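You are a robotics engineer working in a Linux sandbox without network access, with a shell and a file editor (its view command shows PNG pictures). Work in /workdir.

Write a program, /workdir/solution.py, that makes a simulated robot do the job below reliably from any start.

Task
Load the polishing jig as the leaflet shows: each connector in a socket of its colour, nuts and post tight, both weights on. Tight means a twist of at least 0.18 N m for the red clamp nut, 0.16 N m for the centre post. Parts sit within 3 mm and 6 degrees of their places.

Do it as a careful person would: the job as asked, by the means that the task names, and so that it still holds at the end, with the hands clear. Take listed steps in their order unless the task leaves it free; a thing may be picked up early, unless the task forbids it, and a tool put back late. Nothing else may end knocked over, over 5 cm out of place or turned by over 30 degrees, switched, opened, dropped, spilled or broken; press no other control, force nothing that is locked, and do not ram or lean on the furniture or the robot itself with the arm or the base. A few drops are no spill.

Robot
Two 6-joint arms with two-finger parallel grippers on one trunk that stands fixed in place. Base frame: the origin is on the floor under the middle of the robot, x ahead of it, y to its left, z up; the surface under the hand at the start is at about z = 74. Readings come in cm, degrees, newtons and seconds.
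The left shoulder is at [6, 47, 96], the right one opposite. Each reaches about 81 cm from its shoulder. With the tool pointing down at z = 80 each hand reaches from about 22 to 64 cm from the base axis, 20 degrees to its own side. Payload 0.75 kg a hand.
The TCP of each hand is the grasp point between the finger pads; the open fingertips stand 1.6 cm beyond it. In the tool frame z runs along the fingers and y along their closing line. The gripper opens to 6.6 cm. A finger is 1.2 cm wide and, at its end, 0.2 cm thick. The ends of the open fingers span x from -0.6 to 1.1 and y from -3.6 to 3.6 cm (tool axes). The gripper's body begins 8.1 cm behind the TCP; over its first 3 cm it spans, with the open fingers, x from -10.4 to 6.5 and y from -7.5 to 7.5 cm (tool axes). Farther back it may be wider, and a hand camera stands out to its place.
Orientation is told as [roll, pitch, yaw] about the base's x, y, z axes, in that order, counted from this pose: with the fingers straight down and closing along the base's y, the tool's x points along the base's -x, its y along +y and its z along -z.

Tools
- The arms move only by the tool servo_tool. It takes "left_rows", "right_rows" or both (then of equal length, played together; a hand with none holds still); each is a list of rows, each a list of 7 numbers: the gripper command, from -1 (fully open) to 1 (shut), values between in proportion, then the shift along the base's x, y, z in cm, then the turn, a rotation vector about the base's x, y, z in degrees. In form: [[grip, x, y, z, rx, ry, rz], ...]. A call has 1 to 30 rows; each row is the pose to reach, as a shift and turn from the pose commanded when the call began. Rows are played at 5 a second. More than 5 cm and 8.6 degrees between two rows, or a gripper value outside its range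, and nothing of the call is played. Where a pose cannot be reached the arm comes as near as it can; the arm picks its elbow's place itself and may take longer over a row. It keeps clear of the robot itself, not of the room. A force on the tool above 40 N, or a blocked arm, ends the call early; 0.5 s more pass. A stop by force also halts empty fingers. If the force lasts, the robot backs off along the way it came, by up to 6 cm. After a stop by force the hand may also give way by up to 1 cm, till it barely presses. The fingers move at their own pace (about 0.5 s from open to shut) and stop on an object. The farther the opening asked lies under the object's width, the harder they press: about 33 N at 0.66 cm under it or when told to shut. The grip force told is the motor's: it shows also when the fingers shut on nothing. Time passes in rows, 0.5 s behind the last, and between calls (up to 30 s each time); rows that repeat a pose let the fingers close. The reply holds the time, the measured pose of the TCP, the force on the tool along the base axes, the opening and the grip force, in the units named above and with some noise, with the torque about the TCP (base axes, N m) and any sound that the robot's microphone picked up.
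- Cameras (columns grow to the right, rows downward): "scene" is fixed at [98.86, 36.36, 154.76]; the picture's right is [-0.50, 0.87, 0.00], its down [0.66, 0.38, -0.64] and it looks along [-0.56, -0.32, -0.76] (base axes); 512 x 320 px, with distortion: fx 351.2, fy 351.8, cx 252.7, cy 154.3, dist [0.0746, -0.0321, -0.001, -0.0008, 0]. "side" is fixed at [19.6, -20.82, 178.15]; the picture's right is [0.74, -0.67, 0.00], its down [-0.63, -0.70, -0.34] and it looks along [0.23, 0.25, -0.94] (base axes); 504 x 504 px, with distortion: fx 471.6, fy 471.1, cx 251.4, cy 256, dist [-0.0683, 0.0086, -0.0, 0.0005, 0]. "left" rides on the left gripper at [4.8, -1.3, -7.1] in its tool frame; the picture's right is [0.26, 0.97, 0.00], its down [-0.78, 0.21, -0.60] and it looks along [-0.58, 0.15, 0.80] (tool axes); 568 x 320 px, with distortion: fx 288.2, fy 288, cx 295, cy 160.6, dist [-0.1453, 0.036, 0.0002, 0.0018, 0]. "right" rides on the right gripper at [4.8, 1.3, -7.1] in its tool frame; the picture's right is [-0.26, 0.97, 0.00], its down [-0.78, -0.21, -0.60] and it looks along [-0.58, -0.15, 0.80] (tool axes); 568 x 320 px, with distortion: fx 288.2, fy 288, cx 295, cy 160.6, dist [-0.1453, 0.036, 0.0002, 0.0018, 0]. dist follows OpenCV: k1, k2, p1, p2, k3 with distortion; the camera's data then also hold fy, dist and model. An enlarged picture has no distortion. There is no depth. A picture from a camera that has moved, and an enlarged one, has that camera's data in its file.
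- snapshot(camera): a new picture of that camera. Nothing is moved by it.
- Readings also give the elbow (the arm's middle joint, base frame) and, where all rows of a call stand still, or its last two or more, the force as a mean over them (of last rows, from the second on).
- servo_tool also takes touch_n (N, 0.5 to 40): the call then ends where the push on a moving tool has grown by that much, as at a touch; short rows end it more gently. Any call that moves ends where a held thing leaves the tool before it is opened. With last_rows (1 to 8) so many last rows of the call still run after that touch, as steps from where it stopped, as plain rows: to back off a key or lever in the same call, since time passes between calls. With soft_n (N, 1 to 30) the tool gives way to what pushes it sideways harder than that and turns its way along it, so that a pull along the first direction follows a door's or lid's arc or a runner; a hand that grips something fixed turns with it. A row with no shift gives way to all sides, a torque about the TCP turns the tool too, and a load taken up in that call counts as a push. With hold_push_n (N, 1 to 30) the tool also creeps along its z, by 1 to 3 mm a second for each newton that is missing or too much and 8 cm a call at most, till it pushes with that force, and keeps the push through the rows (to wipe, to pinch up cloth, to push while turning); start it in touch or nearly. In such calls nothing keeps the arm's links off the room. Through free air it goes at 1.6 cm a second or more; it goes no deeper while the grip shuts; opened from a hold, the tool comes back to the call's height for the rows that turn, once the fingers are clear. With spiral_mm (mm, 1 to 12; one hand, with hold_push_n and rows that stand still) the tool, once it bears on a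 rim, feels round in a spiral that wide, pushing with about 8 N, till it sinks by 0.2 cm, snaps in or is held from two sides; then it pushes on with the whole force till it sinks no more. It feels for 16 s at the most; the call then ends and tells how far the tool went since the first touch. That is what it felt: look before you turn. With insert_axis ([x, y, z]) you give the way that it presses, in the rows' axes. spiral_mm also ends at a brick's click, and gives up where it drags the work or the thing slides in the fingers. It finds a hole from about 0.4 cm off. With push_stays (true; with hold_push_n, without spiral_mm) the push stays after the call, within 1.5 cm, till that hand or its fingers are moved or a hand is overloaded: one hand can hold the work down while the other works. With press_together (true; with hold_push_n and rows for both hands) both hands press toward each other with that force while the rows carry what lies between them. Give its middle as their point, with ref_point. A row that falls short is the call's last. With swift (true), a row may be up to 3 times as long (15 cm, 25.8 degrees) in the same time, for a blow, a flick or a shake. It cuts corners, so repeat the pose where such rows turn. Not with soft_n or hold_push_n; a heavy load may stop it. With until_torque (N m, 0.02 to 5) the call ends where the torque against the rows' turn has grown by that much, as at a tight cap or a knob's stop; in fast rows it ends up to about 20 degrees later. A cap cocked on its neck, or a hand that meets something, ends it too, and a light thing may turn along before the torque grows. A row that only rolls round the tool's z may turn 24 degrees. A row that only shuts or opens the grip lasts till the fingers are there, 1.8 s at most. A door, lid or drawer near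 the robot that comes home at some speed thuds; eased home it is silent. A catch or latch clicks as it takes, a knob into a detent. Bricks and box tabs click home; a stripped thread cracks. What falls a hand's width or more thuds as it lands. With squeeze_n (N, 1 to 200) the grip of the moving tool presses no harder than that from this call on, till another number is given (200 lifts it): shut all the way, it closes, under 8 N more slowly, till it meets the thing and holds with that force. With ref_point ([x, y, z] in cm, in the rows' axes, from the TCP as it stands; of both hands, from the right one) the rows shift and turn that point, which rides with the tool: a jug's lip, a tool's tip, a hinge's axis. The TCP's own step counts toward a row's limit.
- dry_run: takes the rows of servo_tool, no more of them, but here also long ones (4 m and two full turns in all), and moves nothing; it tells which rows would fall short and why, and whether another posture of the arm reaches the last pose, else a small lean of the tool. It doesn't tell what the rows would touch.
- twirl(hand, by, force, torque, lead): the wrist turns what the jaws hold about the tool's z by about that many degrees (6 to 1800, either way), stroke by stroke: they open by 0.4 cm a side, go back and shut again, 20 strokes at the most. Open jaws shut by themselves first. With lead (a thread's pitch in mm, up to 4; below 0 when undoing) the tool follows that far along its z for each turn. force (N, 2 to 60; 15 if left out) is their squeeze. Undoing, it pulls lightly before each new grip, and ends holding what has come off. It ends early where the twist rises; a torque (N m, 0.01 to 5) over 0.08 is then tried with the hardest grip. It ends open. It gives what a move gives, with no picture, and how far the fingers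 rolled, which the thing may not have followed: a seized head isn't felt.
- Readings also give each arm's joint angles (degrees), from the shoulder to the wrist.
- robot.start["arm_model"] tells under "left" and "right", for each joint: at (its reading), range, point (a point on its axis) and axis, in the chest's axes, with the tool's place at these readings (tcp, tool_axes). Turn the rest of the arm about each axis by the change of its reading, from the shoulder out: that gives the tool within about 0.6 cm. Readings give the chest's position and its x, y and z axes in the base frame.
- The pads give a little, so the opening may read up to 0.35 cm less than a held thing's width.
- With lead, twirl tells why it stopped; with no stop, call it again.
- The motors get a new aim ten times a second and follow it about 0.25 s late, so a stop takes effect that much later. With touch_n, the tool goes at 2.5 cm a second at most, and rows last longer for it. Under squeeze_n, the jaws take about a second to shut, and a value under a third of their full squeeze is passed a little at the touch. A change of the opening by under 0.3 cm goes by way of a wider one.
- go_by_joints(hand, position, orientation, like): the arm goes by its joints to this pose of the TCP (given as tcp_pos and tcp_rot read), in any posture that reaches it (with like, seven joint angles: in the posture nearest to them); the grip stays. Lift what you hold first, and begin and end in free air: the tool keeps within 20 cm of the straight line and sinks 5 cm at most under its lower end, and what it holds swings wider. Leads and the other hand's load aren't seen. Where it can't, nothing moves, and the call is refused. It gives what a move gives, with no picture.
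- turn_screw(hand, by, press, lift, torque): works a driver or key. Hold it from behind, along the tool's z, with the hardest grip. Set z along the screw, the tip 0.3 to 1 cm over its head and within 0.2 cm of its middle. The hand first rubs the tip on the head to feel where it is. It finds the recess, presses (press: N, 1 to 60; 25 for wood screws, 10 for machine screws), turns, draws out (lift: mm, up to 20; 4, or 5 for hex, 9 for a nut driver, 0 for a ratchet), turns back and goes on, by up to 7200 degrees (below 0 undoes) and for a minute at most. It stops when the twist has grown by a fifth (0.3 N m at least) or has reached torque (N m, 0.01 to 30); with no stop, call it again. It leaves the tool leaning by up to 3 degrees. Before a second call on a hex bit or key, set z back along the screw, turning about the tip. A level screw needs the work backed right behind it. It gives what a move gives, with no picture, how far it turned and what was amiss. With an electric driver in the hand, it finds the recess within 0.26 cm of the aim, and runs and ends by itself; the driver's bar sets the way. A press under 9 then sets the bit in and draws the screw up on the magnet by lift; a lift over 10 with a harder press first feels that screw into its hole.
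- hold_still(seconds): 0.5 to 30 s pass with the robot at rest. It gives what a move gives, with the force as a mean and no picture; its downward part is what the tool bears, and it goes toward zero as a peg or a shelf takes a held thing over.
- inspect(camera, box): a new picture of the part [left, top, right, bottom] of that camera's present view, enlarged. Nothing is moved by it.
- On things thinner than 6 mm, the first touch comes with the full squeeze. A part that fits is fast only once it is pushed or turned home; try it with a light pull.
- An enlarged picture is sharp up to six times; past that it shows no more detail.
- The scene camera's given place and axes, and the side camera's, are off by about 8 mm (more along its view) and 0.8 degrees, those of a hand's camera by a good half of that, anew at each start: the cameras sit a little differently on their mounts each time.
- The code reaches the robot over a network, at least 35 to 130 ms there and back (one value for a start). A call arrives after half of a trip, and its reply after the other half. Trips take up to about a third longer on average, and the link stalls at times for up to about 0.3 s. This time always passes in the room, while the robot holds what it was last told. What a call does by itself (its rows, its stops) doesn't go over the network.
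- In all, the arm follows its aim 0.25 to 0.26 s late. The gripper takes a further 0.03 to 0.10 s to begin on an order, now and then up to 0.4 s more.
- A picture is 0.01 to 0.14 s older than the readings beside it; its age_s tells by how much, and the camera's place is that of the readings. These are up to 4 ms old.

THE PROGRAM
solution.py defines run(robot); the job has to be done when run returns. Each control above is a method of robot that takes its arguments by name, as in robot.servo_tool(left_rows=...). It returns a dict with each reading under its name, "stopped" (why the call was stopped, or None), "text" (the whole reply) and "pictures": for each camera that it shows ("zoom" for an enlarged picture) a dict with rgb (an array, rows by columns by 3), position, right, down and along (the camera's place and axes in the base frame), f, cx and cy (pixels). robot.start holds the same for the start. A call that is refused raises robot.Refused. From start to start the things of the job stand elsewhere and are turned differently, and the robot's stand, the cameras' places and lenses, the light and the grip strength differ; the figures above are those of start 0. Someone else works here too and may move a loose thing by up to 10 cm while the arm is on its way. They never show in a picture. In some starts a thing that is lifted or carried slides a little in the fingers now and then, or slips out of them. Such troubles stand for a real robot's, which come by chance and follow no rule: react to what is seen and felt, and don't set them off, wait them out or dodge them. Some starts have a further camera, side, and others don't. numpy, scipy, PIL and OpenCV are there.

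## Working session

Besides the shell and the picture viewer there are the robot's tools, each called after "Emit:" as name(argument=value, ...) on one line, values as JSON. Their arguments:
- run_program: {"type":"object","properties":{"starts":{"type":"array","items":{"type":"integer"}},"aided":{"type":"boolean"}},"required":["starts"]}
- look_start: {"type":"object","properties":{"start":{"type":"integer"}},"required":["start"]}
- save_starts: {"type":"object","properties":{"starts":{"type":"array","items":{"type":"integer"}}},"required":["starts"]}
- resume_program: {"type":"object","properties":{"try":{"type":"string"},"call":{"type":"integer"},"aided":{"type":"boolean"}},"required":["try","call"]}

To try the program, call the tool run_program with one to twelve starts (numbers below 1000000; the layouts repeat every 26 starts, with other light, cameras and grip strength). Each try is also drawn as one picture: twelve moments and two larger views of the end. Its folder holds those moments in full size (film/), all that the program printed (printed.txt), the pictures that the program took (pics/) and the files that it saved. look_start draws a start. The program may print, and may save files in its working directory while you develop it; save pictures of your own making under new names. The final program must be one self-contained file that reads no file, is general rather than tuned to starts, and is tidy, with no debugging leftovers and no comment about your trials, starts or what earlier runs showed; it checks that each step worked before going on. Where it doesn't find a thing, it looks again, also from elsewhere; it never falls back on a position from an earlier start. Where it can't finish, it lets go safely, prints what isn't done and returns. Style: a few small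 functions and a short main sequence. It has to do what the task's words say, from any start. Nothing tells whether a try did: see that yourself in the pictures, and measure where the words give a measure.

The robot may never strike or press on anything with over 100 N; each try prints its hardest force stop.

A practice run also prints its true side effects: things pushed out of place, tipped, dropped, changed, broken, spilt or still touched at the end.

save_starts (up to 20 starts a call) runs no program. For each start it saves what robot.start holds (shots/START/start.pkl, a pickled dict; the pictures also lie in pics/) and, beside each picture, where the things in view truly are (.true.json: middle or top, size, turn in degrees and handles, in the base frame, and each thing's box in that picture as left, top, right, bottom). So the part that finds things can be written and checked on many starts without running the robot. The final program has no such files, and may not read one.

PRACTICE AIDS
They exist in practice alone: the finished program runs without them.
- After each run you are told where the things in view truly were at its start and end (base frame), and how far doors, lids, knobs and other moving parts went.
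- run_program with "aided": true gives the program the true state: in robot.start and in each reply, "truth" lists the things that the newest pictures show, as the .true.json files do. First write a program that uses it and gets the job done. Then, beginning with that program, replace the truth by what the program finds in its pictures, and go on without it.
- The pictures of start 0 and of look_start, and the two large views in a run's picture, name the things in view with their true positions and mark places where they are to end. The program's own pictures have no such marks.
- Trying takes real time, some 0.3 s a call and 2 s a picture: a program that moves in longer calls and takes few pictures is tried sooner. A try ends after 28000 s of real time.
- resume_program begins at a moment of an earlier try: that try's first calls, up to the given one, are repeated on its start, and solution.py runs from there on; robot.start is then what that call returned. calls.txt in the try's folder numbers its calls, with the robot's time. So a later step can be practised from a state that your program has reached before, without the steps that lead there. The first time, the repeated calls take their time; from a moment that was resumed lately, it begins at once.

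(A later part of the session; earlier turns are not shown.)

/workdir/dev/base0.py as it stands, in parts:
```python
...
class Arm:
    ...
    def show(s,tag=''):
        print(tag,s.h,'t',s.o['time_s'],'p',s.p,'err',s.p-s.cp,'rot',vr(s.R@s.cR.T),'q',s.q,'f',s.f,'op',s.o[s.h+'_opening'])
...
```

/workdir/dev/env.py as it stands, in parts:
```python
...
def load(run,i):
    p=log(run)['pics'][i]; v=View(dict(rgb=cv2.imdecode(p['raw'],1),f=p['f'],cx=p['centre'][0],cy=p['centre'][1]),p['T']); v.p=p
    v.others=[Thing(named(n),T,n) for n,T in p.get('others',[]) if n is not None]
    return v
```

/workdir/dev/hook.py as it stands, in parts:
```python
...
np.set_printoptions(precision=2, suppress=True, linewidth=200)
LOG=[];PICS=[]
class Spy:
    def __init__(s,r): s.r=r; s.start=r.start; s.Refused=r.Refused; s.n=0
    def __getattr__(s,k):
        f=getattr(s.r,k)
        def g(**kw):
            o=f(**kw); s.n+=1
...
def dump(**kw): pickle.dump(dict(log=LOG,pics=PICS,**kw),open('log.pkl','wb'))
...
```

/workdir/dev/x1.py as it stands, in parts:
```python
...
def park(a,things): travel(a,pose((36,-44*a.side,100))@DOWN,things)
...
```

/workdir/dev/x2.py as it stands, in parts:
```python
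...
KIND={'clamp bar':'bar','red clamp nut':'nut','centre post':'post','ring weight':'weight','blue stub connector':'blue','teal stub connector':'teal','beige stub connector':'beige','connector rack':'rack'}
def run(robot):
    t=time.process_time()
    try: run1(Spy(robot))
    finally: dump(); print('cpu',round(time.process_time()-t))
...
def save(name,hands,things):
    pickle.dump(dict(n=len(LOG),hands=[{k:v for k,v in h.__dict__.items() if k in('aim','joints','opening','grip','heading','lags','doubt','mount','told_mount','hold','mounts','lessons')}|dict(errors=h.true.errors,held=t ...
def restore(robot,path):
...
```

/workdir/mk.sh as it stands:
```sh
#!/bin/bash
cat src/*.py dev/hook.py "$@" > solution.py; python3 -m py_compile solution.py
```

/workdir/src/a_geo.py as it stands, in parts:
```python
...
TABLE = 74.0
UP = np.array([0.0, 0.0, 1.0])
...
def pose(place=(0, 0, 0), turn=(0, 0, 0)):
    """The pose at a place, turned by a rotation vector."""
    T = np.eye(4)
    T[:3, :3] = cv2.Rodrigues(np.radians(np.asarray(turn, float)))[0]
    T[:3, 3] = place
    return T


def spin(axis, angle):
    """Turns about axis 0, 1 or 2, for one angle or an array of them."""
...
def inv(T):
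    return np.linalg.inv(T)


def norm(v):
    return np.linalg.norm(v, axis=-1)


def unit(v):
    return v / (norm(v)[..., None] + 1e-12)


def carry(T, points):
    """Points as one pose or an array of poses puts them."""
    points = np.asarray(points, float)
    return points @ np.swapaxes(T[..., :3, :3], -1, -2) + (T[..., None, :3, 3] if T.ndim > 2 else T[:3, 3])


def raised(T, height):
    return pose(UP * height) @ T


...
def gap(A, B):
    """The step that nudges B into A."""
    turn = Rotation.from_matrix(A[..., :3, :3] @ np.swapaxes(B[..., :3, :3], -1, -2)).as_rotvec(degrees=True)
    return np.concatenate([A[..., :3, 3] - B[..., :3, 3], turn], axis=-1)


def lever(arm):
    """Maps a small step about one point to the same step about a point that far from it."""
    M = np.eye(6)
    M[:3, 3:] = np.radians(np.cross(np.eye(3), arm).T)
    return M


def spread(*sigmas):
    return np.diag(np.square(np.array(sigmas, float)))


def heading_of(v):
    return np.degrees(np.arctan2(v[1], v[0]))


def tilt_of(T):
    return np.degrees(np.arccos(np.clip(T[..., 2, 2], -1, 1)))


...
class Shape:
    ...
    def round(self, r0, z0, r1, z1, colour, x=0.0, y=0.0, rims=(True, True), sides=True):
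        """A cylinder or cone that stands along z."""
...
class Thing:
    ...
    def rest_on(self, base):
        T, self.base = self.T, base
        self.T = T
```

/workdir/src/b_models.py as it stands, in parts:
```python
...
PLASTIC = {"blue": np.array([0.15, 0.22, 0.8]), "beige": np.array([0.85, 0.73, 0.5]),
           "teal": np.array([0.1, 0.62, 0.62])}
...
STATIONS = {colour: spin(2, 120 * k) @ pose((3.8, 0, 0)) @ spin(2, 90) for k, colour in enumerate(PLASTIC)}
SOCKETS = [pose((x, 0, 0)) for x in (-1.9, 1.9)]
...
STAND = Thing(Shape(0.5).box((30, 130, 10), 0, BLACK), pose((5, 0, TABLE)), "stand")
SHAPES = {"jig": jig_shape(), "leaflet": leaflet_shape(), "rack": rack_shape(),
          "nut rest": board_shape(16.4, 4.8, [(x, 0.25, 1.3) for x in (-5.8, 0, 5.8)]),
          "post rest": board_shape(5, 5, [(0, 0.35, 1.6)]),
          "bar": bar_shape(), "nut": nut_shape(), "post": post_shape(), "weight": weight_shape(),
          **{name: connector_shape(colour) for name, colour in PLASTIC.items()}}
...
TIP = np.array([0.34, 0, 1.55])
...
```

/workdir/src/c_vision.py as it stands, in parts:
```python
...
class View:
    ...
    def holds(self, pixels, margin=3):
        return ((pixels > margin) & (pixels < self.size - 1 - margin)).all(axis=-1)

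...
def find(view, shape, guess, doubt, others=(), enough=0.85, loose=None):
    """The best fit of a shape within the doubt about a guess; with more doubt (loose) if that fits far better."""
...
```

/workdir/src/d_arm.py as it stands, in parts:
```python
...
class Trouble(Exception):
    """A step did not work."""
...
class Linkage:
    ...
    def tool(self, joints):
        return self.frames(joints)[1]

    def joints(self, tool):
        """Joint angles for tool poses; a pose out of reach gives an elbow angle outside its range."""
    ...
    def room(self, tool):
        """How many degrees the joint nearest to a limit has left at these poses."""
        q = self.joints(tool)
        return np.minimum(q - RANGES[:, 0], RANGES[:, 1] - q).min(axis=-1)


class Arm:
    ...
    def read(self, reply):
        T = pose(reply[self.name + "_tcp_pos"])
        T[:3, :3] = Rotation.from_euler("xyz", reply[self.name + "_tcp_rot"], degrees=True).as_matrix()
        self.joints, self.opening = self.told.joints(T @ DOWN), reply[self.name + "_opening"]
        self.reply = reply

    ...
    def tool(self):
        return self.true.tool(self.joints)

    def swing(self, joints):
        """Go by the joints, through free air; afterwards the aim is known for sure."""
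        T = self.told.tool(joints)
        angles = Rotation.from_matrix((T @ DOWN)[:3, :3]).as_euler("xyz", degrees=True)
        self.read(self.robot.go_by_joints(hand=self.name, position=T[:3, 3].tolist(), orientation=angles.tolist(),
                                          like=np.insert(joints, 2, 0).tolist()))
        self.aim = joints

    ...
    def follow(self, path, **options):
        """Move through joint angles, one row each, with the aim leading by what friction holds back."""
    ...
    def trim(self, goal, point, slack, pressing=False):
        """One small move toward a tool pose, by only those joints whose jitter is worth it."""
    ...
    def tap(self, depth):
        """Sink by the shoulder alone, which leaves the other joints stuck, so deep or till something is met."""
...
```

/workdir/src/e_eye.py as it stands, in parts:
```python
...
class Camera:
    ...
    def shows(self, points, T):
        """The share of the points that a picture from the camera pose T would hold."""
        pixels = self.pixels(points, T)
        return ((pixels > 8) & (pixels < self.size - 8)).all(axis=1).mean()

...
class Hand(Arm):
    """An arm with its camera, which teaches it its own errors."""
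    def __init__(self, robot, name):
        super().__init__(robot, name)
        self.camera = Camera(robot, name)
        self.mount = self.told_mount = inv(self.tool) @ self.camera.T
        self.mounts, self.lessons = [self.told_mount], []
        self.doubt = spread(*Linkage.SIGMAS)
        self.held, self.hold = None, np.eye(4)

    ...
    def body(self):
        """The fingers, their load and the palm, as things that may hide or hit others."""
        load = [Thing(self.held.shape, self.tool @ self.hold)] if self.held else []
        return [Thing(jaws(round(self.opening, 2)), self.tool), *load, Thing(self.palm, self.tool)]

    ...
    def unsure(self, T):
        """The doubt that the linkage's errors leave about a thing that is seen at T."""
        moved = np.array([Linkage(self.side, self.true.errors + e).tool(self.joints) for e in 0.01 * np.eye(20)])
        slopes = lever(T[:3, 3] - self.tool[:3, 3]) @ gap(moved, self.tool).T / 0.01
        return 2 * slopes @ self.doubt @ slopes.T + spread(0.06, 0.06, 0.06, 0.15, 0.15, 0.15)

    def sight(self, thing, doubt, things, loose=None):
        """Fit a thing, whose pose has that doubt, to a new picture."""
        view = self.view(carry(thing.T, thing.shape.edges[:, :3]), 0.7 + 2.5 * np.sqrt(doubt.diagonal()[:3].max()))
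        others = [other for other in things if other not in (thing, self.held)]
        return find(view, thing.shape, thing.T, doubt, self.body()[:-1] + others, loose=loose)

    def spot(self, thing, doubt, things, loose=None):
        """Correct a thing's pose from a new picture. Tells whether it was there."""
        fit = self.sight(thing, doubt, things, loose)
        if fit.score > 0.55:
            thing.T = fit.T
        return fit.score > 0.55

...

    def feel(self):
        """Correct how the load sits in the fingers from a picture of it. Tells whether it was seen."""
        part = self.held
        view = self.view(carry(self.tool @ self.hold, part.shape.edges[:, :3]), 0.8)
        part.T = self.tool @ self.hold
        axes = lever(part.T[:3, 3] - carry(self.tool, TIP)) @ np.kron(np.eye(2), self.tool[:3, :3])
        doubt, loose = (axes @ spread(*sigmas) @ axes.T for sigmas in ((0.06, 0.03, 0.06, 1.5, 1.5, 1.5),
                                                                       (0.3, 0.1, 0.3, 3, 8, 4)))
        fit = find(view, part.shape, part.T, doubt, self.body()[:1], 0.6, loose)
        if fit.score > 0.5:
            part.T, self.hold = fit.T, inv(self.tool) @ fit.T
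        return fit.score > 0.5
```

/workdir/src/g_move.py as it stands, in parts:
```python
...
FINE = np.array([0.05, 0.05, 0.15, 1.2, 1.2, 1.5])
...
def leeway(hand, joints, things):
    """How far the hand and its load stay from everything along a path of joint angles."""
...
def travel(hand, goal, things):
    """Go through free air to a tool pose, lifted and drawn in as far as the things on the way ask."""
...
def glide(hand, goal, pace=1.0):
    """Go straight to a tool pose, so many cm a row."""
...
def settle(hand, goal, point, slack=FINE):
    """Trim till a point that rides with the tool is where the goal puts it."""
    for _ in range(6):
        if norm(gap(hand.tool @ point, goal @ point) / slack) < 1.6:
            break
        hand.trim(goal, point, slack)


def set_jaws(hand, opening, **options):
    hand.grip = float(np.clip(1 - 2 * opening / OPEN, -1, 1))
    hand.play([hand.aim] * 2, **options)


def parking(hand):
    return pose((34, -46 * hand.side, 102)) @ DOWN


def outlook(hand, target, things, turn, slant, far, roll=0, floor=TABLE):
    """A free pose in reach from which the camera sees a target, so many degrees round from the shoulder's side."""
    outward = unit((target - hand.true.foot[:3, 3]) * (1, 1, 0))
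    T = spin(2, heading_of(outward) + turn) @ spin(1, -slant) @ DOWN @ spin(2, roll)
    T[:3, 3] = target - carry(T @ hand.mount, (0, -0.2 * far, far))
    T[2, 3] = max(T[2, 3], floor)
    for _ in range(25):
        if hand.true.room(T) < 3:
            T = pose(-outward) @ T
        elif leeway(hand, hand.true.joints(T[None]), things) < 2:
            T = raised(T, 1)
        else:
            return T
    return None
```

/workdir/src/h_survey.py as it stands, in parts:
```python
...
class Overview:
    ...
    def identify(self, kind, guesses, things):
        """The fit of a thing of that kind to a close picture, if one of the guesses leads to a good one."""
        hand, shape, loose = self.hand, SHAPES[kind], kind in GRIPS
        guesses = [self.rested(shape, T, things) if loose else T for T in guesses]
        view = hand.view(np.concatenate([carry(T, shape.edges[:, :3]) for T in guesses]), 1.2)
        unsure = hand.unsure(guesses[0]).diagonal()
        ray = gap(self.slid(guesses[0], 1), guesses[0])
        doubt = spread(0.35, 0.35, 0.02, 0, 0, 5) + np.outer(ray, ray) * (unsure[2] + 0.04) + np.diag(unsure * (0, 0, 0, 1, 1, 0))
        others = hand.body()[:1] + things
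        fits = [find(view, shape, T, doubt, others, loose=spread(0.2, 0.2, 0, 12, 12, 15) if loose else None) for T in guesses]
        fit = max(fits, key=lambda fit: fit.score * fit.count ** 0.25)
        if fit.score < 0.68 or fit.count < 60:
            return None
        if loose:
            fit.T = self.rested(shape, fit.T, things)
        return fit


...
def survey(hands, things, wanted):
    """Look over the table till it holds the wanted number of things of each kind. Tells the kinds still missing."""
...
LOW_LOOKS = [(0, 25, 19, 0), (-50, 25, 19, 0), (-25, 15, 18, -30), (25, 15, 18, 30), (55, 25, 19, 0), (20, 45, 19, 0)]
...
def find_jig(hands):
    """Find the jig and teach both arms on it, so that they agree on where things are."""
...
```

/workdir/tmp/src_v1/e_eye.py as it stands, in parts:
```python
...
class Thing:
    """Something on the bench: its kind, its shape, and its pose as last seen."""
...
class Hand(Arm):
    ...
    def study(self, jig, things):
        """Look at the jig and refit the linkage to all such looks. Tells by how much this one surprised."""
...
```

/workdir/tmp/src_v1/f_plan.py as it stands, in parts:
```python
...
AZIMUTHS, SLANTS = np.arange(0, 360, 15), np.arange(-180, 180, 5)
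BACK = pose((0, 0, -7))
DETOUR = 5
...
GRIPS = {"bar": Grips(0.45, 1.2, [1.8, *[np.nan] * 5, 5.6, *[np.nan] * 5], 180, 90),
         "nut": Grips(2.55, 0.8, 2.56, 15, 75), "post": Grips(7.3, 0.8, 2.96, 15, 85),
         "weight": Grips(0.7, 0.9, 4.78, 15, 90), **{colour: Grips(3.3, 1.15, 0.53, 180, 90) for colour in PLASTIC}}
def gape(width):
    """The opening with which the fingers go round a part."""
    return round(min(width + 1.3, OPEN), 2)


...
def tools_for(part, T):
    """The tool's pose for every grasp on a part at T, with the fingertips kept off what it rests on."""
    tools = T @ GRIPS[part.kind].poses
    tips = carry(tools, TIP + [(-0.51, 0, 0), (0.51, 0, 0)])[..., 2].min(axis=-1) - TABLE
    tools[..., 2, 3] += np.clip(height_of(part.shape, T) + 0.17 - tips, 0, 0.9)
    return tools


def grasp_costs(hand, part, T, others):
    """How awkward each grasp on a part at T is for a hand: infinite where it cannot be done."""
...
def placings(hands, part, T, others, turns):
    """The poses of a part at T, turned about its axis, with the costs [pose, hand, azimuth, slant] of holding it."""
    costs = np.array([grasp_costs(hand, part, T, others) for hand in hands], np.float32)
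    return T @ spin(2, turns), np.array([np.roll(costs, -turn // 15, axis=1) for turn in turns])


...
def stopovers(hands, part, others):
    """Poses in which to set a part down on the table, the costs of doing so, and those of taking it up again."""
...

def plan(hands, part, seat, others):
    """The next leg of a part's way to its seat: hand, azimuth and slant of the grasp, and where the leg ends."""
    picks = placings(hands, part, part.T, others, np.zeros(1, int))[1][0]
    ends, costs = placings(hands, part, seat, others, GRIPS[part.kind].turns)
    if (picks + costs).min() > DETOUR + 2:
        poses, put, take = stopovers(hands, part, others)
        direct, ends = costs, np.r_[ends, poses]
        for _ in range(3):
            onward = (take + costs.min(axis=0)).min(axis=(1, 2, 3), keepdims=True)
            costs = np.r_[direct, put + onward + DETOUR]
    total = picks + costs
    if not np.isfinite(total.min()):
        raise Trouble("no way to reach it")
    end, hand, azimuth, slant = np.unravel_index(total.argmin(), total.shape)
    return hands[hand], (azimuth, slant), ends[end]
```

```bash
cd /workdir && cat > src/i_skills.py <<'E'


# ---------------------------------------------------------------- taking and leaving parts

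PLAY = spread(0.12, 0.12, 0.08, 0.2, 0.2, 0.6)
SLID = spread(0.3, 0.3, 0.03, 0.5, 0.5, 3)
KNOCKED = spread(0.5, 0.5, 0.2, 8, 8, 10)


def locate(hand, part, things):
    """Correct a loose part's pose from a new picture, first that of the rack if it stands in one."""
    rack = part.base
    if rack and not hand.spot(rack, hand.unsure(rack.T) + SLID, things):
        raise Trouble("the rack is not where it was")
    doubt = spread(0.08, 0.08, 0.03, 0.5, 0.5, 2) if rack else hand.unsure(part.T) + SLID
    if not hand.spot(part, doubt, things, None if rack else KNOCKED):
        raise Trouble("the part is not where it was")


def pick(hand, part, grip, things):
    """Take a part with that grasp. Tells False if it lies so differently that another grasp may be needed."""
    width, planned = GRIPS[part.kind].widths[grip[0]], part.T
    grasp = lambda: tools_for(part, part.T)[grip]
    set_jaws(hand, gape(width))
    travel(hand, grasp() @ BACK, things)
    locate(hand, part, things)
    if norm(gap(part.T, planned) / (0.8, 0.8, 0.8, 8, 8, 8)) > 1:
        return False
    glide(hand, grasp() @ pose((0, 0, -2.5)))
    if not hand.spot(part, spread(0.05, 0.05, 0.02, 0.3, 0.3, 1), things):
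        raise Trouble("the part is not where it was")
    glide(hand, grasp(), 0.6)
    settle(hand, grasp(), pose(TIP))
    set_jaws(hand, 0)
    hand.take(part, width)
    glide(hand, raised(hand.tool, 3), 0.6)
    hand.feel()
    return True


def let_go(hand):
    """Open the fingers round the load."""
    hand.held.T, hand.held = hand.tool @ hand.hold, None
    set_jaws(hand, gape(hand.width))


def set_down(hand, end, things):
    """Leave the load on the table at that pose."""
    part, goal = hand.held, lambda height: raised(end @ inv(hand.hold), height)
    travel(hand, goal(3), things)
    hand.feel()
    glide(hand, goal(0.5), 0.6)
    settle(hand, goal(0.4), hand.hold)
    hand.tap(1.2)
    let_go(hand)
    glide(hand, hand.tool @ BACK)
    if not hand.spot(part, SLID, things, KNOCKED):
        things.remove(part)


# ---------------------------------------------------------------- fitting parts to the jig

PECKS = [np.zeros(3)] * 2 + [carry(spin(2, 137.5 * k), (0.045 * np.sqrt(k), 0, 0)) for k in range(1, 25)]


class Seat(Thing):
    """Where a part belongs, how far above that it first meets the jig, and whether it is screwed down."""

    def __init__(self, name, kind, jig, local, entry):
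        super().__init__(SHAPES[kind], jig.T @ local, kind, jig)
        self.name, self.entry, self.threaded = name, entry, kind in ("nut", "post")


def seats_of(jig):
    """All seats, in the leaflet's order."""
    stations = STATIONS.items()
    return [*(Seat(f"a {c} connector", c, jig, at @ socket, 1.1) for c, at in stations for socket in SOCKETS),
            *(Seat(f"the bar on the {c} connectors", "bar", jig, raised(at, 2.46), 2.14) for c, at in stations),
            *(Seat(f"the nut at the {c} connectors", "nut", jig, raised(at, 3.26), 0.6) for c, at in stations),
            Seat("the centre post", "post", jig, np.eye(4), 0.6),
            Seat("the lower weight", "weight", jig, pose(UP * 7.68), 3.92),
            Seat("the upper weight", "weight", jig, pose(UP * 9.08), 2.52)]


def sight_jig(hand, jig, things, doubt=None):
    """Correct the jig's pose to where this hand sees it. Tells whether enough of it was in view."""
    fit = hand.sight(jig, PLAY + hand.unsure(jig.T) if doubt is None else doubt, things)
    if fit.score > 0.7 and fit.count > 120:
        jig.T = fit.T
    return fit.score > 0.7 and fit.count > 120


def approach(hand, goal, jig, things):
    """Come to a tool pose over the jig by way of one, further back, from which the jig is seen."""
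    behind = -unit((goal() @ hand.mount)[:3, 2] * (1, 1, 0))
    marks = carry(jig.T, jig.shape.edges[::10, :3])
    for far in range(3, 24, 2):
        T = pose(behind * far + UP * 1.5) @ goal()
        if hand.true.room(T) > 2 and hand.camera.shows(marks, T @ hand.mount) > 0.8 \
                and leeway(hand, hand.true.joints(T[None]), things) > 0.8:
            travel(hand, T, things)
            sight_jig(hand, jig, things)
            break
    travel(hand, goal(), things)
    sight_jig(hand, jig, things, PLAY / 3)


def watch(watcher, hand, jig, things):
    """Correct how a hand's load hangs over the jig from the other hand's picture of both."""
    part = hand.held
    scene = Thing(jig.shape, jig.T)
    fit = watcher.sight(scene, PLAY + watcher.unsure(jig.T), [t for t in things if t not in (jig, part)] + hand.body())
    if fit.score > 0.6:
        shift = fit.T @ inv(jig.T)
        others = [Thing(t.shape, shift @ t.T) for t in things + hand.body()[::2] if t is not part]
        seen = Thing(part.shape, shift @ hand.tool @ hand.hold)
        if watcher.spot(seen, hand.slip(0.06, 0.05, 0.03, 0.4, 2, 0.2), others):
            hand.hold = inv(shift @ hand.tool) @ seen.T


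def peck(hand, goal):
    """Hover with the load just over where the goal puts it, and come down lightly."""
    drift = hand.drift()
    over = pose(drift * 0.2 / drift[2]) @ goal
    glide(hand, raised(over, 0.1), 0.6)
    settle(hand, over, hand.hold)
    hand.tap(0.65)


def sink(hand, goal):
    """Press the load down toward a goal till it stays. Tells how far above the goal that is."""
    above = lambda: gap(hand.tool @ hand.hold, goal @ hand.hold)[2]
    stalls = 0
    while stalls < 2:
        height = above()
        hand.trim(raised(goal, max(height - 0.35 - 0.25 * stalls, -0.3 - 0.2 * stalls)), hand.hold, FINE, pressing=True)
        stalls = stalls + 1 if height - above() < 0.1 else 0
    return above()


def insert(hand, watcher, seat, things):
    """Peck round the seat till the load slips home or, if threaded, drops onto the start of its thread."""
    jig, misses = seat.base, []
    goal = lambda height=seat.entry + 1: raised(seat.T @ inv(hand.hold), height)
    approach(hand, goal, jig, things)
    if seat.kind == "post":
        travel(watcher, outlook(watcher, seat.T[:3, 3] + 3 * UP, things + hand.body(), 0, 20, 24), things + hand.body())
    grip = carry(hand.hold, GRIPS[seat.kind].point)
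    for count, aside in enumerate([hand.tool[:3, 1] * 0.3] * seat.threaded + PECKS):
        if count % 3 == 0:
            hand.feel()
        if seat.kind == "post":
            watch(watcher, hand, jig, things)
        peck(hand, pose(aside) @ goal(seat.entry))
        level = carry(hand.tool, grip)[2]
        if seat.threaded and misses and level < np.median(misses) - 0.06:
            return
        if not seat.threaded and sink(hand, pose(aside) @ goal(0)) < 0.3:
            return
        misses.append(level)
        glide(hand, goal(seat.entry + 0.7), 0.6)
    raise Trouble("it would not go on")


def gauge(hand, part, seat, things):
    """How high a part stands over its seat; None if it is not seen upright there."""
    sight_jig(hand, seat.base, things, PLAY)
    part.T = raised(seat.T, gap(part.T, seat.T)[2])
    fit = hand.sight(part, spread(0.04, 0.04, 0.3, 1.5, 1.5, 2), things)
    if fit.score < 0.55 or fit.count < 30 or tilt_of(inv(seat.T) @ fit.T) > 5:
        return None
    part.T = raised(seat.T, gap(fit.T, seat.T)[2])
    return gap(fit.T, seat.T)[2]


def check(hand, part, seat, things):
    """Make sure that a part sits on its seat, with looks from elsewhere if the first leaves doubt."""
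    for turn in (None, -40, 40):
        if turn is not None:
            goal = outlook(hand, seat.T[:3, 3], things, turn, 20, 20)
            if goal is None:
                continue
            travel(hand, goal, things)
        height = gauge(hand, part, seat, things)
        if height is not None and abs(height) < 0.22:
            part.T = seat.T
            return
    raise Trouble("it does not sit right")


# ---------------------------------------------------------------- screwing

def widest_arc(hands, part, seat, things):
    """Hand and slant for the longest clockwise stroke on a part, and the azimuths where it starts and ends."""
    others, arcs = [thing for thing in things if thing is not part], []
    for hand in hands:
        costs = grasp_costs(hand, part, pose(seat.T[:3, 3]), others)
        worst = np.maximum.accumulate([np.roll(costs, k, axis=0) for k in range(10)])
        worth = np.where(worst < 7, 15 * np.arange(10)[:, None, None] - 4 * worst, -np.inf)
        steps, azimuth, slant = np.unravel_index(worth.argmax(), worth.shape)
        arcs.append((worth.max(), hand, slant, AZIMUTHS[azimuth], AZIMUTHS[azimuth] - 15 * steps))
    worth, *arc = max(arcs, key=lambda arc: arc[0])
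    if worth < 0:
        raise Trouble("no room to turn it")
    return arc


def orbit(hand, centre, angle, pace, start=None, **options):
    """Turn the tool from a pose about the upright through a centre. Tells what stopped it."""
    turns = spin(2, np.linspace(0, angle, int(abs(angle) / pace) + 2)[1:])
    path = pose(centre) @ turns @ pose(-centre) @ (hand.tool if start is None else start)
    return hand.follow(hand.true.joints(path), **options)


def screw(hands, hand, seat, things):
    """Turn the load down its thread, stroke by stroke, till it is tight. Tells the hand that did it."""
    part = hand.held
    orbit(hand, (hand.tool @ hand.hold)[:3, 3], -45, 4)
    let_go(hand)
    glide(hand, hand.tool @ BACK)
    part.rest_on(seat.base)
    part.T = raised(seat.T, seat.entry - 0.1)
    hand, slant, first, last = widest_arc(hands, part, seat, things)
    park([other for other in hands if other is not hand], things)
    grasp = lambda azimuth: pose(part.T[:3, 3]) @ spin(2, azimuth) @ GRIPS[part.kind].poses[0, slant]
    set_jaws(hand, gape(GRIPS[part.kind].widths[0]))
    approach(hand, lambda: grasp(first) @ BACK, seat.base, things)
    glide(hand, grasp(first), 0.8)
    turned = stops = 0
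    for stroke in range(int(3300 / (first - last))):
        if stroke % 3 == 0:
            height = gauge(hand, part, seat, things)
            if height is None or height > max(seat.entry + 0.1 - turned / 3600, 0.25):
                raise Trouble("it does not go down its thread")
        settle(hand, grasp(first), pose(TIP), FINE * 1.6)
        set_jaws(hand, 0)
        stopped = orbit(hand, part.T[:3, 3], last - first, 6, grasp(first), until_torque=TWIST)
        angle = (first - heading_of(hand.tool[:, 2]) + 90) % 360 - 90
        turned, stops = turned + angle, stops + 1 if stopped else 0
        set_jaws(hand, gape(GRIPS[part.kind].widths[0]))
        if stops == 2:
            return hand
        part.T = raised(part.T, -angle / 3600 * (not stopped))
        orbit(hand, part.T[:3, 3], angle, 7, grasp(first - angle))
    raise Trouble("it did not get tight")


TWIST = 0.24


def mount(hands, hand, seat, things):
    """Fit the load to its seat and see that it sits there."""
    part = hand.held
    insert(hand, hands[hand is hands[0]], seat, things)
    if seat.threaded:
        hand = screw(hands, hand, seat, things)
    else:
        let_go(hand)
        part.rest_on(seat.base)
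    glide(hand, hand.tool @ BACK)
    check(hand, part, seat, things)
E
cat > src/j_main.py <<'E'


# ---------------------------------------------------------------- the job

WANTED = {"leaflet": 1, "rack": 1, "nut rest": 1, "post rest": 1, "weight": 2, "nut": 3, "bar": 3, "post": 1,
          **dict.fromkeys(PLASTIC, 2)}


def next_leg(hands, seat, things):
    """The part that is easiest to bring to a seat, with the hand, grasp and end of its next leg."""
    is_free = lambda part: part.kind == seat.kind and part.base is not seat.base
    if not any(map(is_free, things)):
        survey(hands, things, WANTED)
    legs = [(*plan(hands, part, seat, things, direct=True), part) for part in things if is_free(part)]
    if not legs:
        raise Trouble("no such part was found")
    if min(leg[0] for leg in legs) > DETOUR + 4:
        legs = [(*plan(hands, part, seat, things), part) for part in things if is_free(part)]
    cost, *leg = min(legs, key=lambda leg: leg[0])
    if not np.isfinite(cost):
        raise Trouble("no way to reach it")
    return leg


def clear_off(hands, things):
    """Put down what the hands hold, and take them out of the way."""
    for hand in hands:
        if hand.held and hand.holds():
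            glide(hand, raised(hand.tool, 3))
            set_down(hand, nearest_stopover(hand, things), things)
        hand.held = None
        if hand.tool[2, 3] < TABLE + 20:
            set_jaws(hand, gape(hand.opening))
            glide(hand, hand.tool @ BACK)
    park(hands, things)


def fill(hands, seat, things):
    """Bring a part to a seat, by as many legs and tries as it takes."""
    for _ in range(8):
        part = None
        try:
            hand, grip, end, part = next_leg(hands, seat, things)
            park([other for other in hands if other is not hand], things)
            arrives = norm(gap(end, seat.T)[:3]) < 0.1
            if pick(hand, part, grip, things):
                if arrives:
                    seat.T = end
                    return mount(hands, hand, seat, things)
                set_down(hand, end, things)
        except Trouble as trouble:
            print(f"Trouble with {seat.name}: {trouble}.")
            clear_off(hands, things)
            if part:
                gone = part.base if part.base and part.base.kind == "rack" else part
                things[:] = [thing for thing in things if gone not in (thing, thing.base)]
            survey(hands, things, WANTED)
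    raise Trouble("it did not work in several tries")


def get_ready(hands, things):
    """Find the jig and all other things, and teach the arms. Tells the jig."""
    for hand in hands:
        hand.swing(hand.told.joints(parking(hand)))
    jig = find_jig(hands)
    things.append(jig)
    for wanted in ({"leaflet": 1}, {"rack": 1}, WANTED):
        survey(hands, things, wanted)
    for hand in hands:
        study(hand, jig, things, LOW_LOOKS, TABLE)
    return jig


def run(robot):
    hands, things, left = [Hand(robot, name) for name in ("left", "right")], [STAND], ["the whole job"]
    try:
        seats = seats_of(get_ready(hands, things))
        for k, seat in enumerate(seats):
            left = [later.name for later in seats[k:]]
            fill(hands, seat, things)
        print("The jig is loaded.")
    except Trouble as trouble:
        print(f"Stopped: {trouble}. Not done: {', '.join(left)}.")
    clear_off(hands, things)
E
python3 - <<'E'
import re
def sub(f,a,b,n=1):
    s=open(f).read(); assert s.count(a)>=1,(f,a); open(f,'w').write(s.replace(a,b,n))
# eye
sub('src/e_eye.py','self.held, self.hold = None, np.eye(4)','self.held, self.hold, self.width = None, np.eye(4), 0.0')
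s=open('src/e_eye.py').read(); i=s.index('    def feel(self):')
s=s[:i]+'''    def holds(self):
        """Whether the fingers stand as far apart as the load is wide."""
        return abs(self.opening - self.width + 0.12) < 0.2

    def take(self, part, width):
        """Count a part of that width as the load, which the shut fingers have centred between them."""
        self.width = width
        if not self.holds():
            raise Trouble("the fingers missed it")
        part.rest_on(None)
        self.held, self.hold = part, inv(self.tool) @ part.T
        self.hold[1, 3] -= carry(self.hold, GRIPS[part.kind].point)[1]

    def slip(self, *sigmas):
        """The doubt about the load's pose if it may have slid along and turned about the fingertips' axes so far."""
        axes = lever(self.tool[:3, :3] @ (self.hold[:3, 3] - TIP)) @ np.kron(np.eye(2), self.tool[:3, :3])
        return axes @ spread(*sigmas) @ axes.T

    def feel(self):
        """Correct how the load sits in the fingers from a picture of it."""
        part = self.held
        if not self.holds():
            raise Trouble("it slipped out")
        view = self.view(carry(self.tool @ self.hold, part.shape.edges[:, :3]), 0.8)
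        fit = find(view, part.shape, self.tool @ self.hold, self.slip(0.06, 0.03, 0.06, 1.5, 1.5, 1.5),
                   self.body()[:1], 0.6, self.slip(0.3, 0.1, 0.3, 3, 8, 4))
        if fit.score > 0.5:
            part.T, self.hold = fit.T, inv(self.tool) @ fit.T
'''
open('src/e_eye.py','w').write(s)
# plan
s=open('src/f_plan.py').read(); i=s.index('def plan(')
s=s[:i]+'''def plan(hands, part, seat, things, direct=False):
    """The cost of a part's way to its seat, and its next leg: the hand, the grasp and where the leg ends."""
    others = [thing for thing in things if thing is not part]
    picks = placings(hands, part, part.T, others, np.zeros(1, int))[1][0]
    ends, costs = placings(hands, part, seat.T, others, GRIPS[part.kind].turns)
    if seat.threaded:
        costs = np.max([np.roll(costs, k, axis=2) for k in range(4)], axis=0)
    if not direct:
        poses, put, take = stopovers(hands, part, others)
        last, ends = costs, np.r_[ends, poses]
        for _ in range(3):
            onward = (take + costs.min(axis=0)).min(axis=(1, 2, 3), keepdims=True)
            costs = np.r_[last, put + onward + DETOUR]
    total = picks + costs
    end, hand, azimuth, slant = np.unravel_index(total.argmin(), total.shape)
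    return total.min(), hands[hand], (azimuth, slant), ends[end]


def nearest_stopover(hand, things):
    """A pose in which a hand can leave its load on the table."""
    part, others = hand.held, [thing for thing in things if thing is not hand.held]
    part.T = hand.tool @ hand.hold
    poses, put, _ = stopovers([hand], part, others)
    misfit = norm(gap(GRIPS[part.kind].poses.reshape(-1, 4, 4), inv(hand.hold)))
    return poses[put.reshape(len(poses), -1)[:, misfit.argmin()].argmin()]
'''
open('src/f_plan.py','w').write(s)
sub('src/g_move.py','''def outlook(''','''def park(hands, things):
    for hand in hands:
        if norm(gap(hand.tool, parking(hand))[:3]) > 3:
            travel(hand, parking(hand), things)


def outlook(''')
sub('src/h_survey.py','if fit.score < 0.68 or fit.count < 60:','if fit.score < (0.68 if loose else 0.55) or fit.count < 60:')
E
cat > dev/x3.py <<'E'
import inspect as _insp
def trace(name,show=lambda *a,**k:''):
    f=globals()[name]
    def g(*a,**k):
        t=time.process_time(); print(f'> {name} c{len(LOG)}',show(*a,**k))
        r=f(*a,**k)
        return r
    globals()[name]=g
def after(name,show):
    f=globals()[name]
    def g(*a,**k):
        r=f(*a,**k); print(f'  < {name} c{len(LOG)}',show(r,*a,**k)); return r
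    globals()[name]=g
trace('pick',lambda h,p,g,t:f'{h.name} {p.kind} az{AZIMUTHS[g[0]]} sl{SLANTS[g[1]]} {p.T[:3,3]} tilt {tilt_of(p.T):.0f}')
trace('insert',lambda h,w,s,t:f'{s.name} az{heading_of(h.tool[:,2]):.0f}')
trace('set_down',lambda h,e,t:f'{e[:3,3]} tilt {tilt_of(e):.0f}'); trace('survey',lambda h,t,w:[k for k in w if sum(x.kind==k for x in t)<w[k]])
after('peck',lambda r,h,g:f'{gap(h.tool@h.hold,g@h.hold)}')
after('sink',lambda r,h,g:f'{gap(h.tool@h.hold,g@h.hold)}')
after('gauge',lambda r,*a:r if r is None else round(r,2))
after('widest_arc',lambda r,*a:(r[0].name,SLANTS[r[1]],r[2],r[3]))
after('next_leg',lambda r,*a:f'cpu {time.process_time():.0f}')
_orbit=orbit
def orbit(hand,centre,angle,*a,**k):
    r=_orbit(hand,centre,angle,*a,**k)
    if angle<0: print(f'  orbit c{len(LOG)} to {heading_of(hand.tool[:,2]):.0f}',np.array(hand.reply[hand.name+'_torque']),hand.opening,r)
    return r
_fill=fill; DONE=[]
def fill(hands,seat,things):
    print(f'== {seat.name} c{len(LOG)}'); _fill(hands,seat,things); DONE.append(seat.name); save(f's{len(DONE)}',hands,things)
_ready=get_ready
def get_ready(hands,things):
    j=_ready(hands,things); save('survey',hands,things); return j
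def resume(robot,path,first):
    hands,things=restore(robot,path); jig=next(t for t in things if t.kind=='jig'); DONE.extend([0]*first)
    for h in hands: h.__dict__.setdefault('width',0)
    for seat in seats_of(jig)[first:]: fill(hands,seat,things)
    clear_off(hands,things)
E
sed -i 's/^def run(robot):/run1=run\ndef run(robot):/; s/for k,v in h.__dict__.items() if k in(/for k,v in h.__dict__.items() if k in("width",/' dev/x2.py
./mk.sh dev/x2.py dev/x3.py && head -8 dev/x2.py | cut -c1-150
```

```text
START={}
KIND={'clamp bar':'bar','red clamp nut':'nut','centre post':'post','ring weight':'weight','blue stub connector':'blue','teal stub connector':'teal','b
run1=run
def run(robot):
    t=time.process_time()
    try: run1(Spy(robot))
    finally: dump(); print('cpu',round(time.process_time()-t))
def outside(robot,cam,P,half):
```

```bash
cd /workdir && python3 - <<'E'
s=open('dev/hook.py').read()
s=s.replace("LOG=[];PICS=[]\n","""LOG=[];PICS=[]
_print=print; _TR=open('trace.txt','w',buffering=1)
def print(*a):
    _print(*a,file=_TR)
    if str(a[0]).startswith(('Trouble','Stopped','The jig','cpu')): _print(f'c{len(LOG)}',*a)
""",1)
open('dev/hook.py','w').write(s)
s=open('dev/x2.py').read()
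s=s.replace("finally: dump(); print('cpu',round(time.process_time()-t))","finally: dump(); print('cpu',round(time.process_time()-t),'pics',len(PICS))")
open('dev/x2.py','w').write(s)
E
./mk.sh dev/x2.py dev/x3.py
```

```text
(no output)
```

Emit:
run_program(starts=[0,1,3], aided=true)

```text
start 0: the program crashed; ended at 1873 s after 1278 calls; force stops 0; side effects: none; picture: runs/026_start0/film.png
truly, at the start (base frame, cm): blue stub connector middle [44.1, 27.7, 76.9], turned -92.0 degrees; blue stub connector middle [48.0, 24.0, 76.9], turned -92.0 degrees; clamp bar middle [26.8, 18.7, 74.4], turned -125.0 degrees; beige stub connector middle [44.0, 24.1, 76.9], turned -92.0 degrees; beige stub connector middle [48.2, 31.2, 76.9], turned -92.0 degrees; clamp bar middle [62.1, 34.4, 74.4], turned -115.0 degrees; teal stub connector middle [44.2, 31.3, 76.9], turned -92.0 degrees; teal stub connector middle [48.1, 27.6, 76.9], turned -92.0 degrees; clamp bar middle [59.2, 19.3, 74.4], turned 163.0 degrees; ring weight middle [61.5, -21.2, 74.7], turned -85.0 degrees; ring weight middle [53.3, -37.1, 74.7], turned 66.0 degrees; red clamp nut middle [61.9, -4.7, 75.4], turned 28.0 degrees; red clamp nut middle [43.1, -34.7, 75.4], turned -76.0 degrees; red clamp nut middle [55.7, -9.3, 75.4], turned -154.0 degrees; centre post middle [34.7, -21.3, 79.8], turned -75.0 degrees; connector rack middle [46.1, 27.7, 74.7], turned -92.0 degrees
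truly, at the end (base frame, cm): blue stub connector middle [54.8, 0.1, 78.5], turned 90.0 degrees; blue stub connector middle [54.9, 3.9, 78.5], turned 90.0 degrees; clamp bar middle [54.9, 2.0, 79.1], turned -91.0 degrees; beige stub connector middle [47.5, 4.4, 78.5], turned 30.0 degrees; beige stub connector middle [50.8, 6.3, 78.5], turned 30.0 degrees; clamp bar middle [49.1, -1.2, 79.1], turned 151.0 degrees; teal stub connector middle [47.5, -0.3, 78.5], turned -30.0 degrees; teal stub connector middle [50.7, -2.2, 78.5], turned -30.0 degrees; clamp bar middle [49.1, 5.3, 79.1], turned -149.0 degrees; ring weight middle [61.5, -21.2, 74.7], turned -85.0 degrees; ring weight middle [53.3, -37.1, 74.7], turned 66.0 degrees; red clamp nut middle [50.9, 0.2, 77.6], turned -65.0 degrees; red clamp nut middle [54.8, 2.0, 80.9], turned -151.0 degrees; red clamp nut middle [49.1, 5.3, 81.4], turned -98.0 degrees; centre post middle [34.7, -21.3, 79.8], turned -75.0 degrees; jig plate middle [51.0, 2.0, 77.5], turned -90.0 degrees
c1120 Trouble with the nut at the beige connectors: the arm was stopped.
c1144 Trouble with the nut at the beige connectors: the part is not where it was.
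c1229 Trouble with the nut at the beige connectors: the arm was stopped.
c1277 cpu 96 pics 342
Traceback (most recent call last):
  File "solution.py", line 1673, in run
    try: run1(Spy(robot))
         ~~~~^^^^^^^^^^^^
  File "solution.py", line 1614, in run
    fill(hands, seat, things)
    ~~~~^^^^^^^^^^^^^^^^^^^^^
  File "solution.py", line 1719, in fill
    print(f'== {seat.name} c{len(LOG)}'); _fill(hands,seat,things); DONE.append(seat.name); save(f's{len(DONE)}',hands,things)
                                          ~~~~~^^^^^^^^^^^^^^^^^^^
  File "solution.py", line 1580, in fill
    if pick(hand, part, grip, things):
       ~~~~^^^^^^^^^^^^^^^^^^^^^^^^^^
  File "solution.py", line 1696, in g
    r=f(*a,**k)
  File "solution.py", line 1298, in pick
    travel(hand, grasp() @ BACK, things)
    ~~~~~~^^^^^^^^^^^^^^^^^^^^^^^^^^^^^^
  File "solution.py", line 984, in travel
    if hand.follow(np.concatenate(legs)):
       ~~~~~~~~~~~^^^^^^^^^^^^^^^^^^^^^^
  File "solution.py", line 631, in follow
    return self.play(aims, **options)
           ~~~~~~~~~^^^^^^^^^^^^^^^^^
  File "solution.py", line 611, in play
    self.read(self.robot.servo_tool(**{self.name + "_rows": np.insert(steps, 0, self.grip, 1).tolist()}, **options))
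              ~~~~~~~~~~~~~~~~~~~~~^^^^^^^^^^^^^^^^^^^^^^^^^^^^^^^^^^^^^^^^^^^^^^^^^^^^^^^^^^^^^^^^^^^^^^^^^^^^^^^^
  File "solution.py", line 1632, in g
    o=f(**kw); s.n+=1
Refused: row 9 steps farther than a row can; nothing moved

start 1: the program ran to its end; ended at 2285 s after 1222 calls; force stops 0; side effects: none; picture: runs/026_start1/film.png
truly, at the start (base frame, cm): blue stub connector middle [45.3, 26.6, 76.9], turned -90.0 degrees; blue stub connector middle [49.3, 23.0, 76.9], turned -90.0 degrees; clamp bar middle [29.0, 2.5, 74.4], turned -115.0 degrees; beige stub connector middle [45.3, 23.0, 76.9], turned -90.0 degrees; beige stub connector middle [49.2, 30.2, 76.9], turned -90.0 degrees; clamp bar middle [68.3, 27.6, 74.4], turned 21.0 degrees; teal stub connector middle [45.2, 30.2, 76.9], turned -90.0 degrees; teal stub connector middle [49.3, 26.6, 76.9], turned -90.0 degrees; clamp bar middle [62.8, 12.4, 74.4], turned 86.0 degrees; ring weight middle [33.4, -28.6, 74.7], turned 5.0 degrees; ring weight middle [50.2, -35.8, 74.7], turned -98.0 degrees; red clamp nut middle [63.7, -4.9, 75.4], turned 2.0 degrees; red clamp nut middle [52.6, -29.2, 75.4], turned -73.0 degrees; red clamp nut middle [39.2, -17.2, 75.4], turned -38.0 degrees; centre post middle [40.5, -4.2, 79.8], turned -179.0 degrees; connector rack middle [47.3, 26.6, 74.7], turned -90.0 degrees
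truly, at the end (base frame, cm): blue stub connector middle [54.8, 0.1, 78.5], turned -90.0 degrees; blue stub connector middle [54.8, 3.9, 78.5], turned -90.0 degrees; clamp bar middle [29.0, 2.5, 74.4], turned -115.0 degrees; beige stub connector middle [37.8, 17.2, 74.4], turned 72.0 degrees; beige stub connector middle [53.0, 5.5, 76.6], turned 123.0 degrees; clamp bar middle [68.3, 27.6, 74.4], turned 21.0 degrees; teal stub connector middle [44.3, 30.2, 76.9], turned -82.0 degrees; teal stub connector middle [48.8, 27.2, 76.9], turned -82.0 degrees; clamp bar middle [62.8, 12.4, 74.4], turned 86.0 degrees; ring weight middle [33.4, -28.6, 74.7], turned 5.0 degrees; ring weight middle [50.2, -35.8, 74.7], turned -98.0 degrees; red clamp nut middle [63.7, -4.9, 75.4], turned 2.0 degrees; red clamp nut middle [52.6, -29.2, 75.4], turned -73.0 degrees; red clamp nut middle [39.2, -17.2, 75.4], turned -38.0 degrees; centre post middle [40.5, -4.2, 79.8], turned -179.0 degrees; connector rack middle [46.8, 26.9, 74.7], turned -83.0 degrees
c569 Trouble with a beige connector: it would not go on.
c708 Trouble with a beige connector: the arm was stopped.
c768 Trouble with a beige connector: the fingers missed it.
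c855 Trouble with a beige connector: no such part was found.
c939 Trouble with a beige connector: no such part was found.
c1023 Trouble with a beige connector: no such part was found.
c1108 Trouble with a beige connector: no such part was found.
c1184 Trouble with a beige connector: no such part was found.
c1222 Stopped: it did not work in several tries. Not done: a beige connector, a beige connector, a teal connector, a teal connector, the bar on the blue connectors, the bar on the beige connectors, the bar on the teal connectors, the nut at the blue connectors, the nut at the beige connectors, the nut at the teal connectors, the centre post, the lower weight, the upper weight.
c1222 cpu 94 pics 403

start 3: the program crashed; ended at 938 s after 688 calls; force stops 0; side effects: none; picture: runs/026_start3/film.png
truly, at the start (base frame, cm): blue stub connector middle [41.8, 20.0, 76.9], turned -77.0 degrees; blue stub connector middle [46.5, 17.4, 76.9], turned -77.0 degrees; clamp bar middle [65.0, 38.8, 74.4], turned -33.0 degrees; beige stub connector middle [42.6, 16.5, 76.9], turned -77.0 degrees; beige stub connector middle [44.9, 24.4, 76.9], turned -77.0 degrees; clamp bar middle [69.1, 27.1, 74.4], turned -9.0 degrees; teal stub connector middle [41.0, 23.5, 76.9], turned -77.0 degrees; teal stub connector middle [45.7, 20.9, 76.9], turned -77.0 degrees; clamp bar middle [38.7, 31.8, 74.4], turned -169.0 degrees; ring weight middle [67.1, -34.6, 74.7], turned 143.0 degrees; ring weight middle [47.6, -39.6, 74.7], turned 2.0 degrees; red clamp nut middle [41.8, 4.8, 75.4], turned -64.0 degrees; red clamp nut middle [57.1, -9.8, 75.4], turned -64.0 degrees; red clamp nut middle [62.5, -9.1, 75.4], turned -78.0 degrees; centre post middle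 [55.1, -43.9, 79.8], turned -111.0 degrees; connector rack middle [43.7, 20.4, 74.7], turned -77.0 degrees
truly, at the end (base frame, cm): blue stub connector middle [59.8, 0.1, 78.5], turned -91.0 degrees; blue stub connector middle [59.8, 3.9, 78.5], turned -90.0 degrees; clamp bar middle [65.0, 38.8, 74.4], turned -33.0 degrees; beige stub connector middle [52.5, 4.3, 78.5], turned 30.0 degrees; beige stub connector middle [55.7, 6.2, 78.5], turned 30.0 degrees; clamp bar middle [69.1, 27.1, 74.4], turned -9.0 degrees; teal stub connector middle [41.9, 22.9, 76.9], turned -73.0 degrees; teal stub connector middle [31.6, 2.3, 74.4], turned 137.0 degrees; clamp bar middle [38.7, 31.8, 74.4], turned -169.0 degrees; ring weight middle [67.1, -34.6, 74.7], turned 143.0 degrees; ring weight middle [47.6, -39.6, 74.7], turned 2.0 degrees; red clamp nut middle [41.8, 4.8, 75.4], turned -64.0 degrees; red clamp nut middle [57.1, -9.8, 75.4], turned -64.0 degrees; red clamp nut middle [62.5, -9.1, 75.4], turned -78.0 degrees; centre post middle [55.1, -43.9, 79.8], turned -111.0 degrees; connector rack middle [44.8, 20.0, 74.7], turned -73.0 degrees
s, hand, seat, things)
  File "solution.py", line 1527, in mount
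    insert(hand, hands[hand is hands[0]], seat, things)
    ~~~~~~^^^^^^^^^^^^^^^^^^^^^^^^^^^^^^^^^^^^^^^^^^^^^
  File "solution.py", line 1696, in g
    r=f(*a,**k)
  File "solution.py", line 1435, in insert
    raise Trouble("it would not go on")
<run_path>.Trouble: it would not go on

During handling of the above exception, another exception occurred:

Traceback (most recent call last):
  File "solution.py", line 1673, in run
    try: run1(Spy(robot))
         ~~~~^^^^^^^^^^^^
  File "solution.py", line 1614, in run
    fill(hands, seat, things)
    ~~~~^^^^^^^^^^^^^^^^^^^^^
  File "solution.py", line 1719, in fill
    print(f'== {seat.name} c{len(LOG)}'); _fill(hands,seat,things); DONE.append(seat.name); save(f's{len(DONE)}',hands,things)
                                          ~~~~~^^^^^^^^^^^^^^^^^^^
  File "solution.py", line 1591, in fill
    survey(hands, things, WANTED)
    ~~~~~~^^^^^^^^^^^^^^^^^^^^^^^
  File "solution.py", line 1696, in g
    r=f(*a,**k)
  File "solution.py", line 1212, in survey
    for overview in lookouts(hand, things) if missing() else ():
                    ^^^^^^^^^^^^^^^^^^^^^^^^^^^^^^^^^^^^^^^^^^^
  File "solution.py", line 1202, in lookouts
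    travel(hand, pose((x, -y * hand.side, 106)) @ spin(2, heading * hand.side) @ DOWN, things)
    ~~~~~~^^^^^^^^^^^^^^^^^^^^^^^^^^^^^^^^^^^^^^^^^^^^^^^^^^^^^^^^^^^^^^^^^^^^^^^^^^^^^^^^^^^^
  File "solution.py", line 984, in travel
    if hand.follow(np.concatenate(legs)):
       ~~~~~~~~~~~^^^^^^^^^^^^^^^^^^^^^^
  File "solution.py", line 631, in follow
    return self.play(aims, **options)
           ~~~~~~~~~^^^^^^^^^^^^^^^^^
  File "solution.py", line 611, in play
    self.read(self.robot.servo_tool(**{self.name + "_rows": np.insert(steps, 0, self.grip, 1).tolist()}, **options))
              ~~~~~~~~~~~~~~~~~~~~~^^^^^^^^^^^^^^^^^^^^^^^^^^^^^^^^^^^^^^^^^^^^^^^^^^^^^^^^^^^^^^^^^^^^^^^^^^^^^^^^
  File "solution.py", line 1632, in g
    o=f(**kw); s.n+=1
Refused: row 8 steps farther than a row can; nothing moved
```

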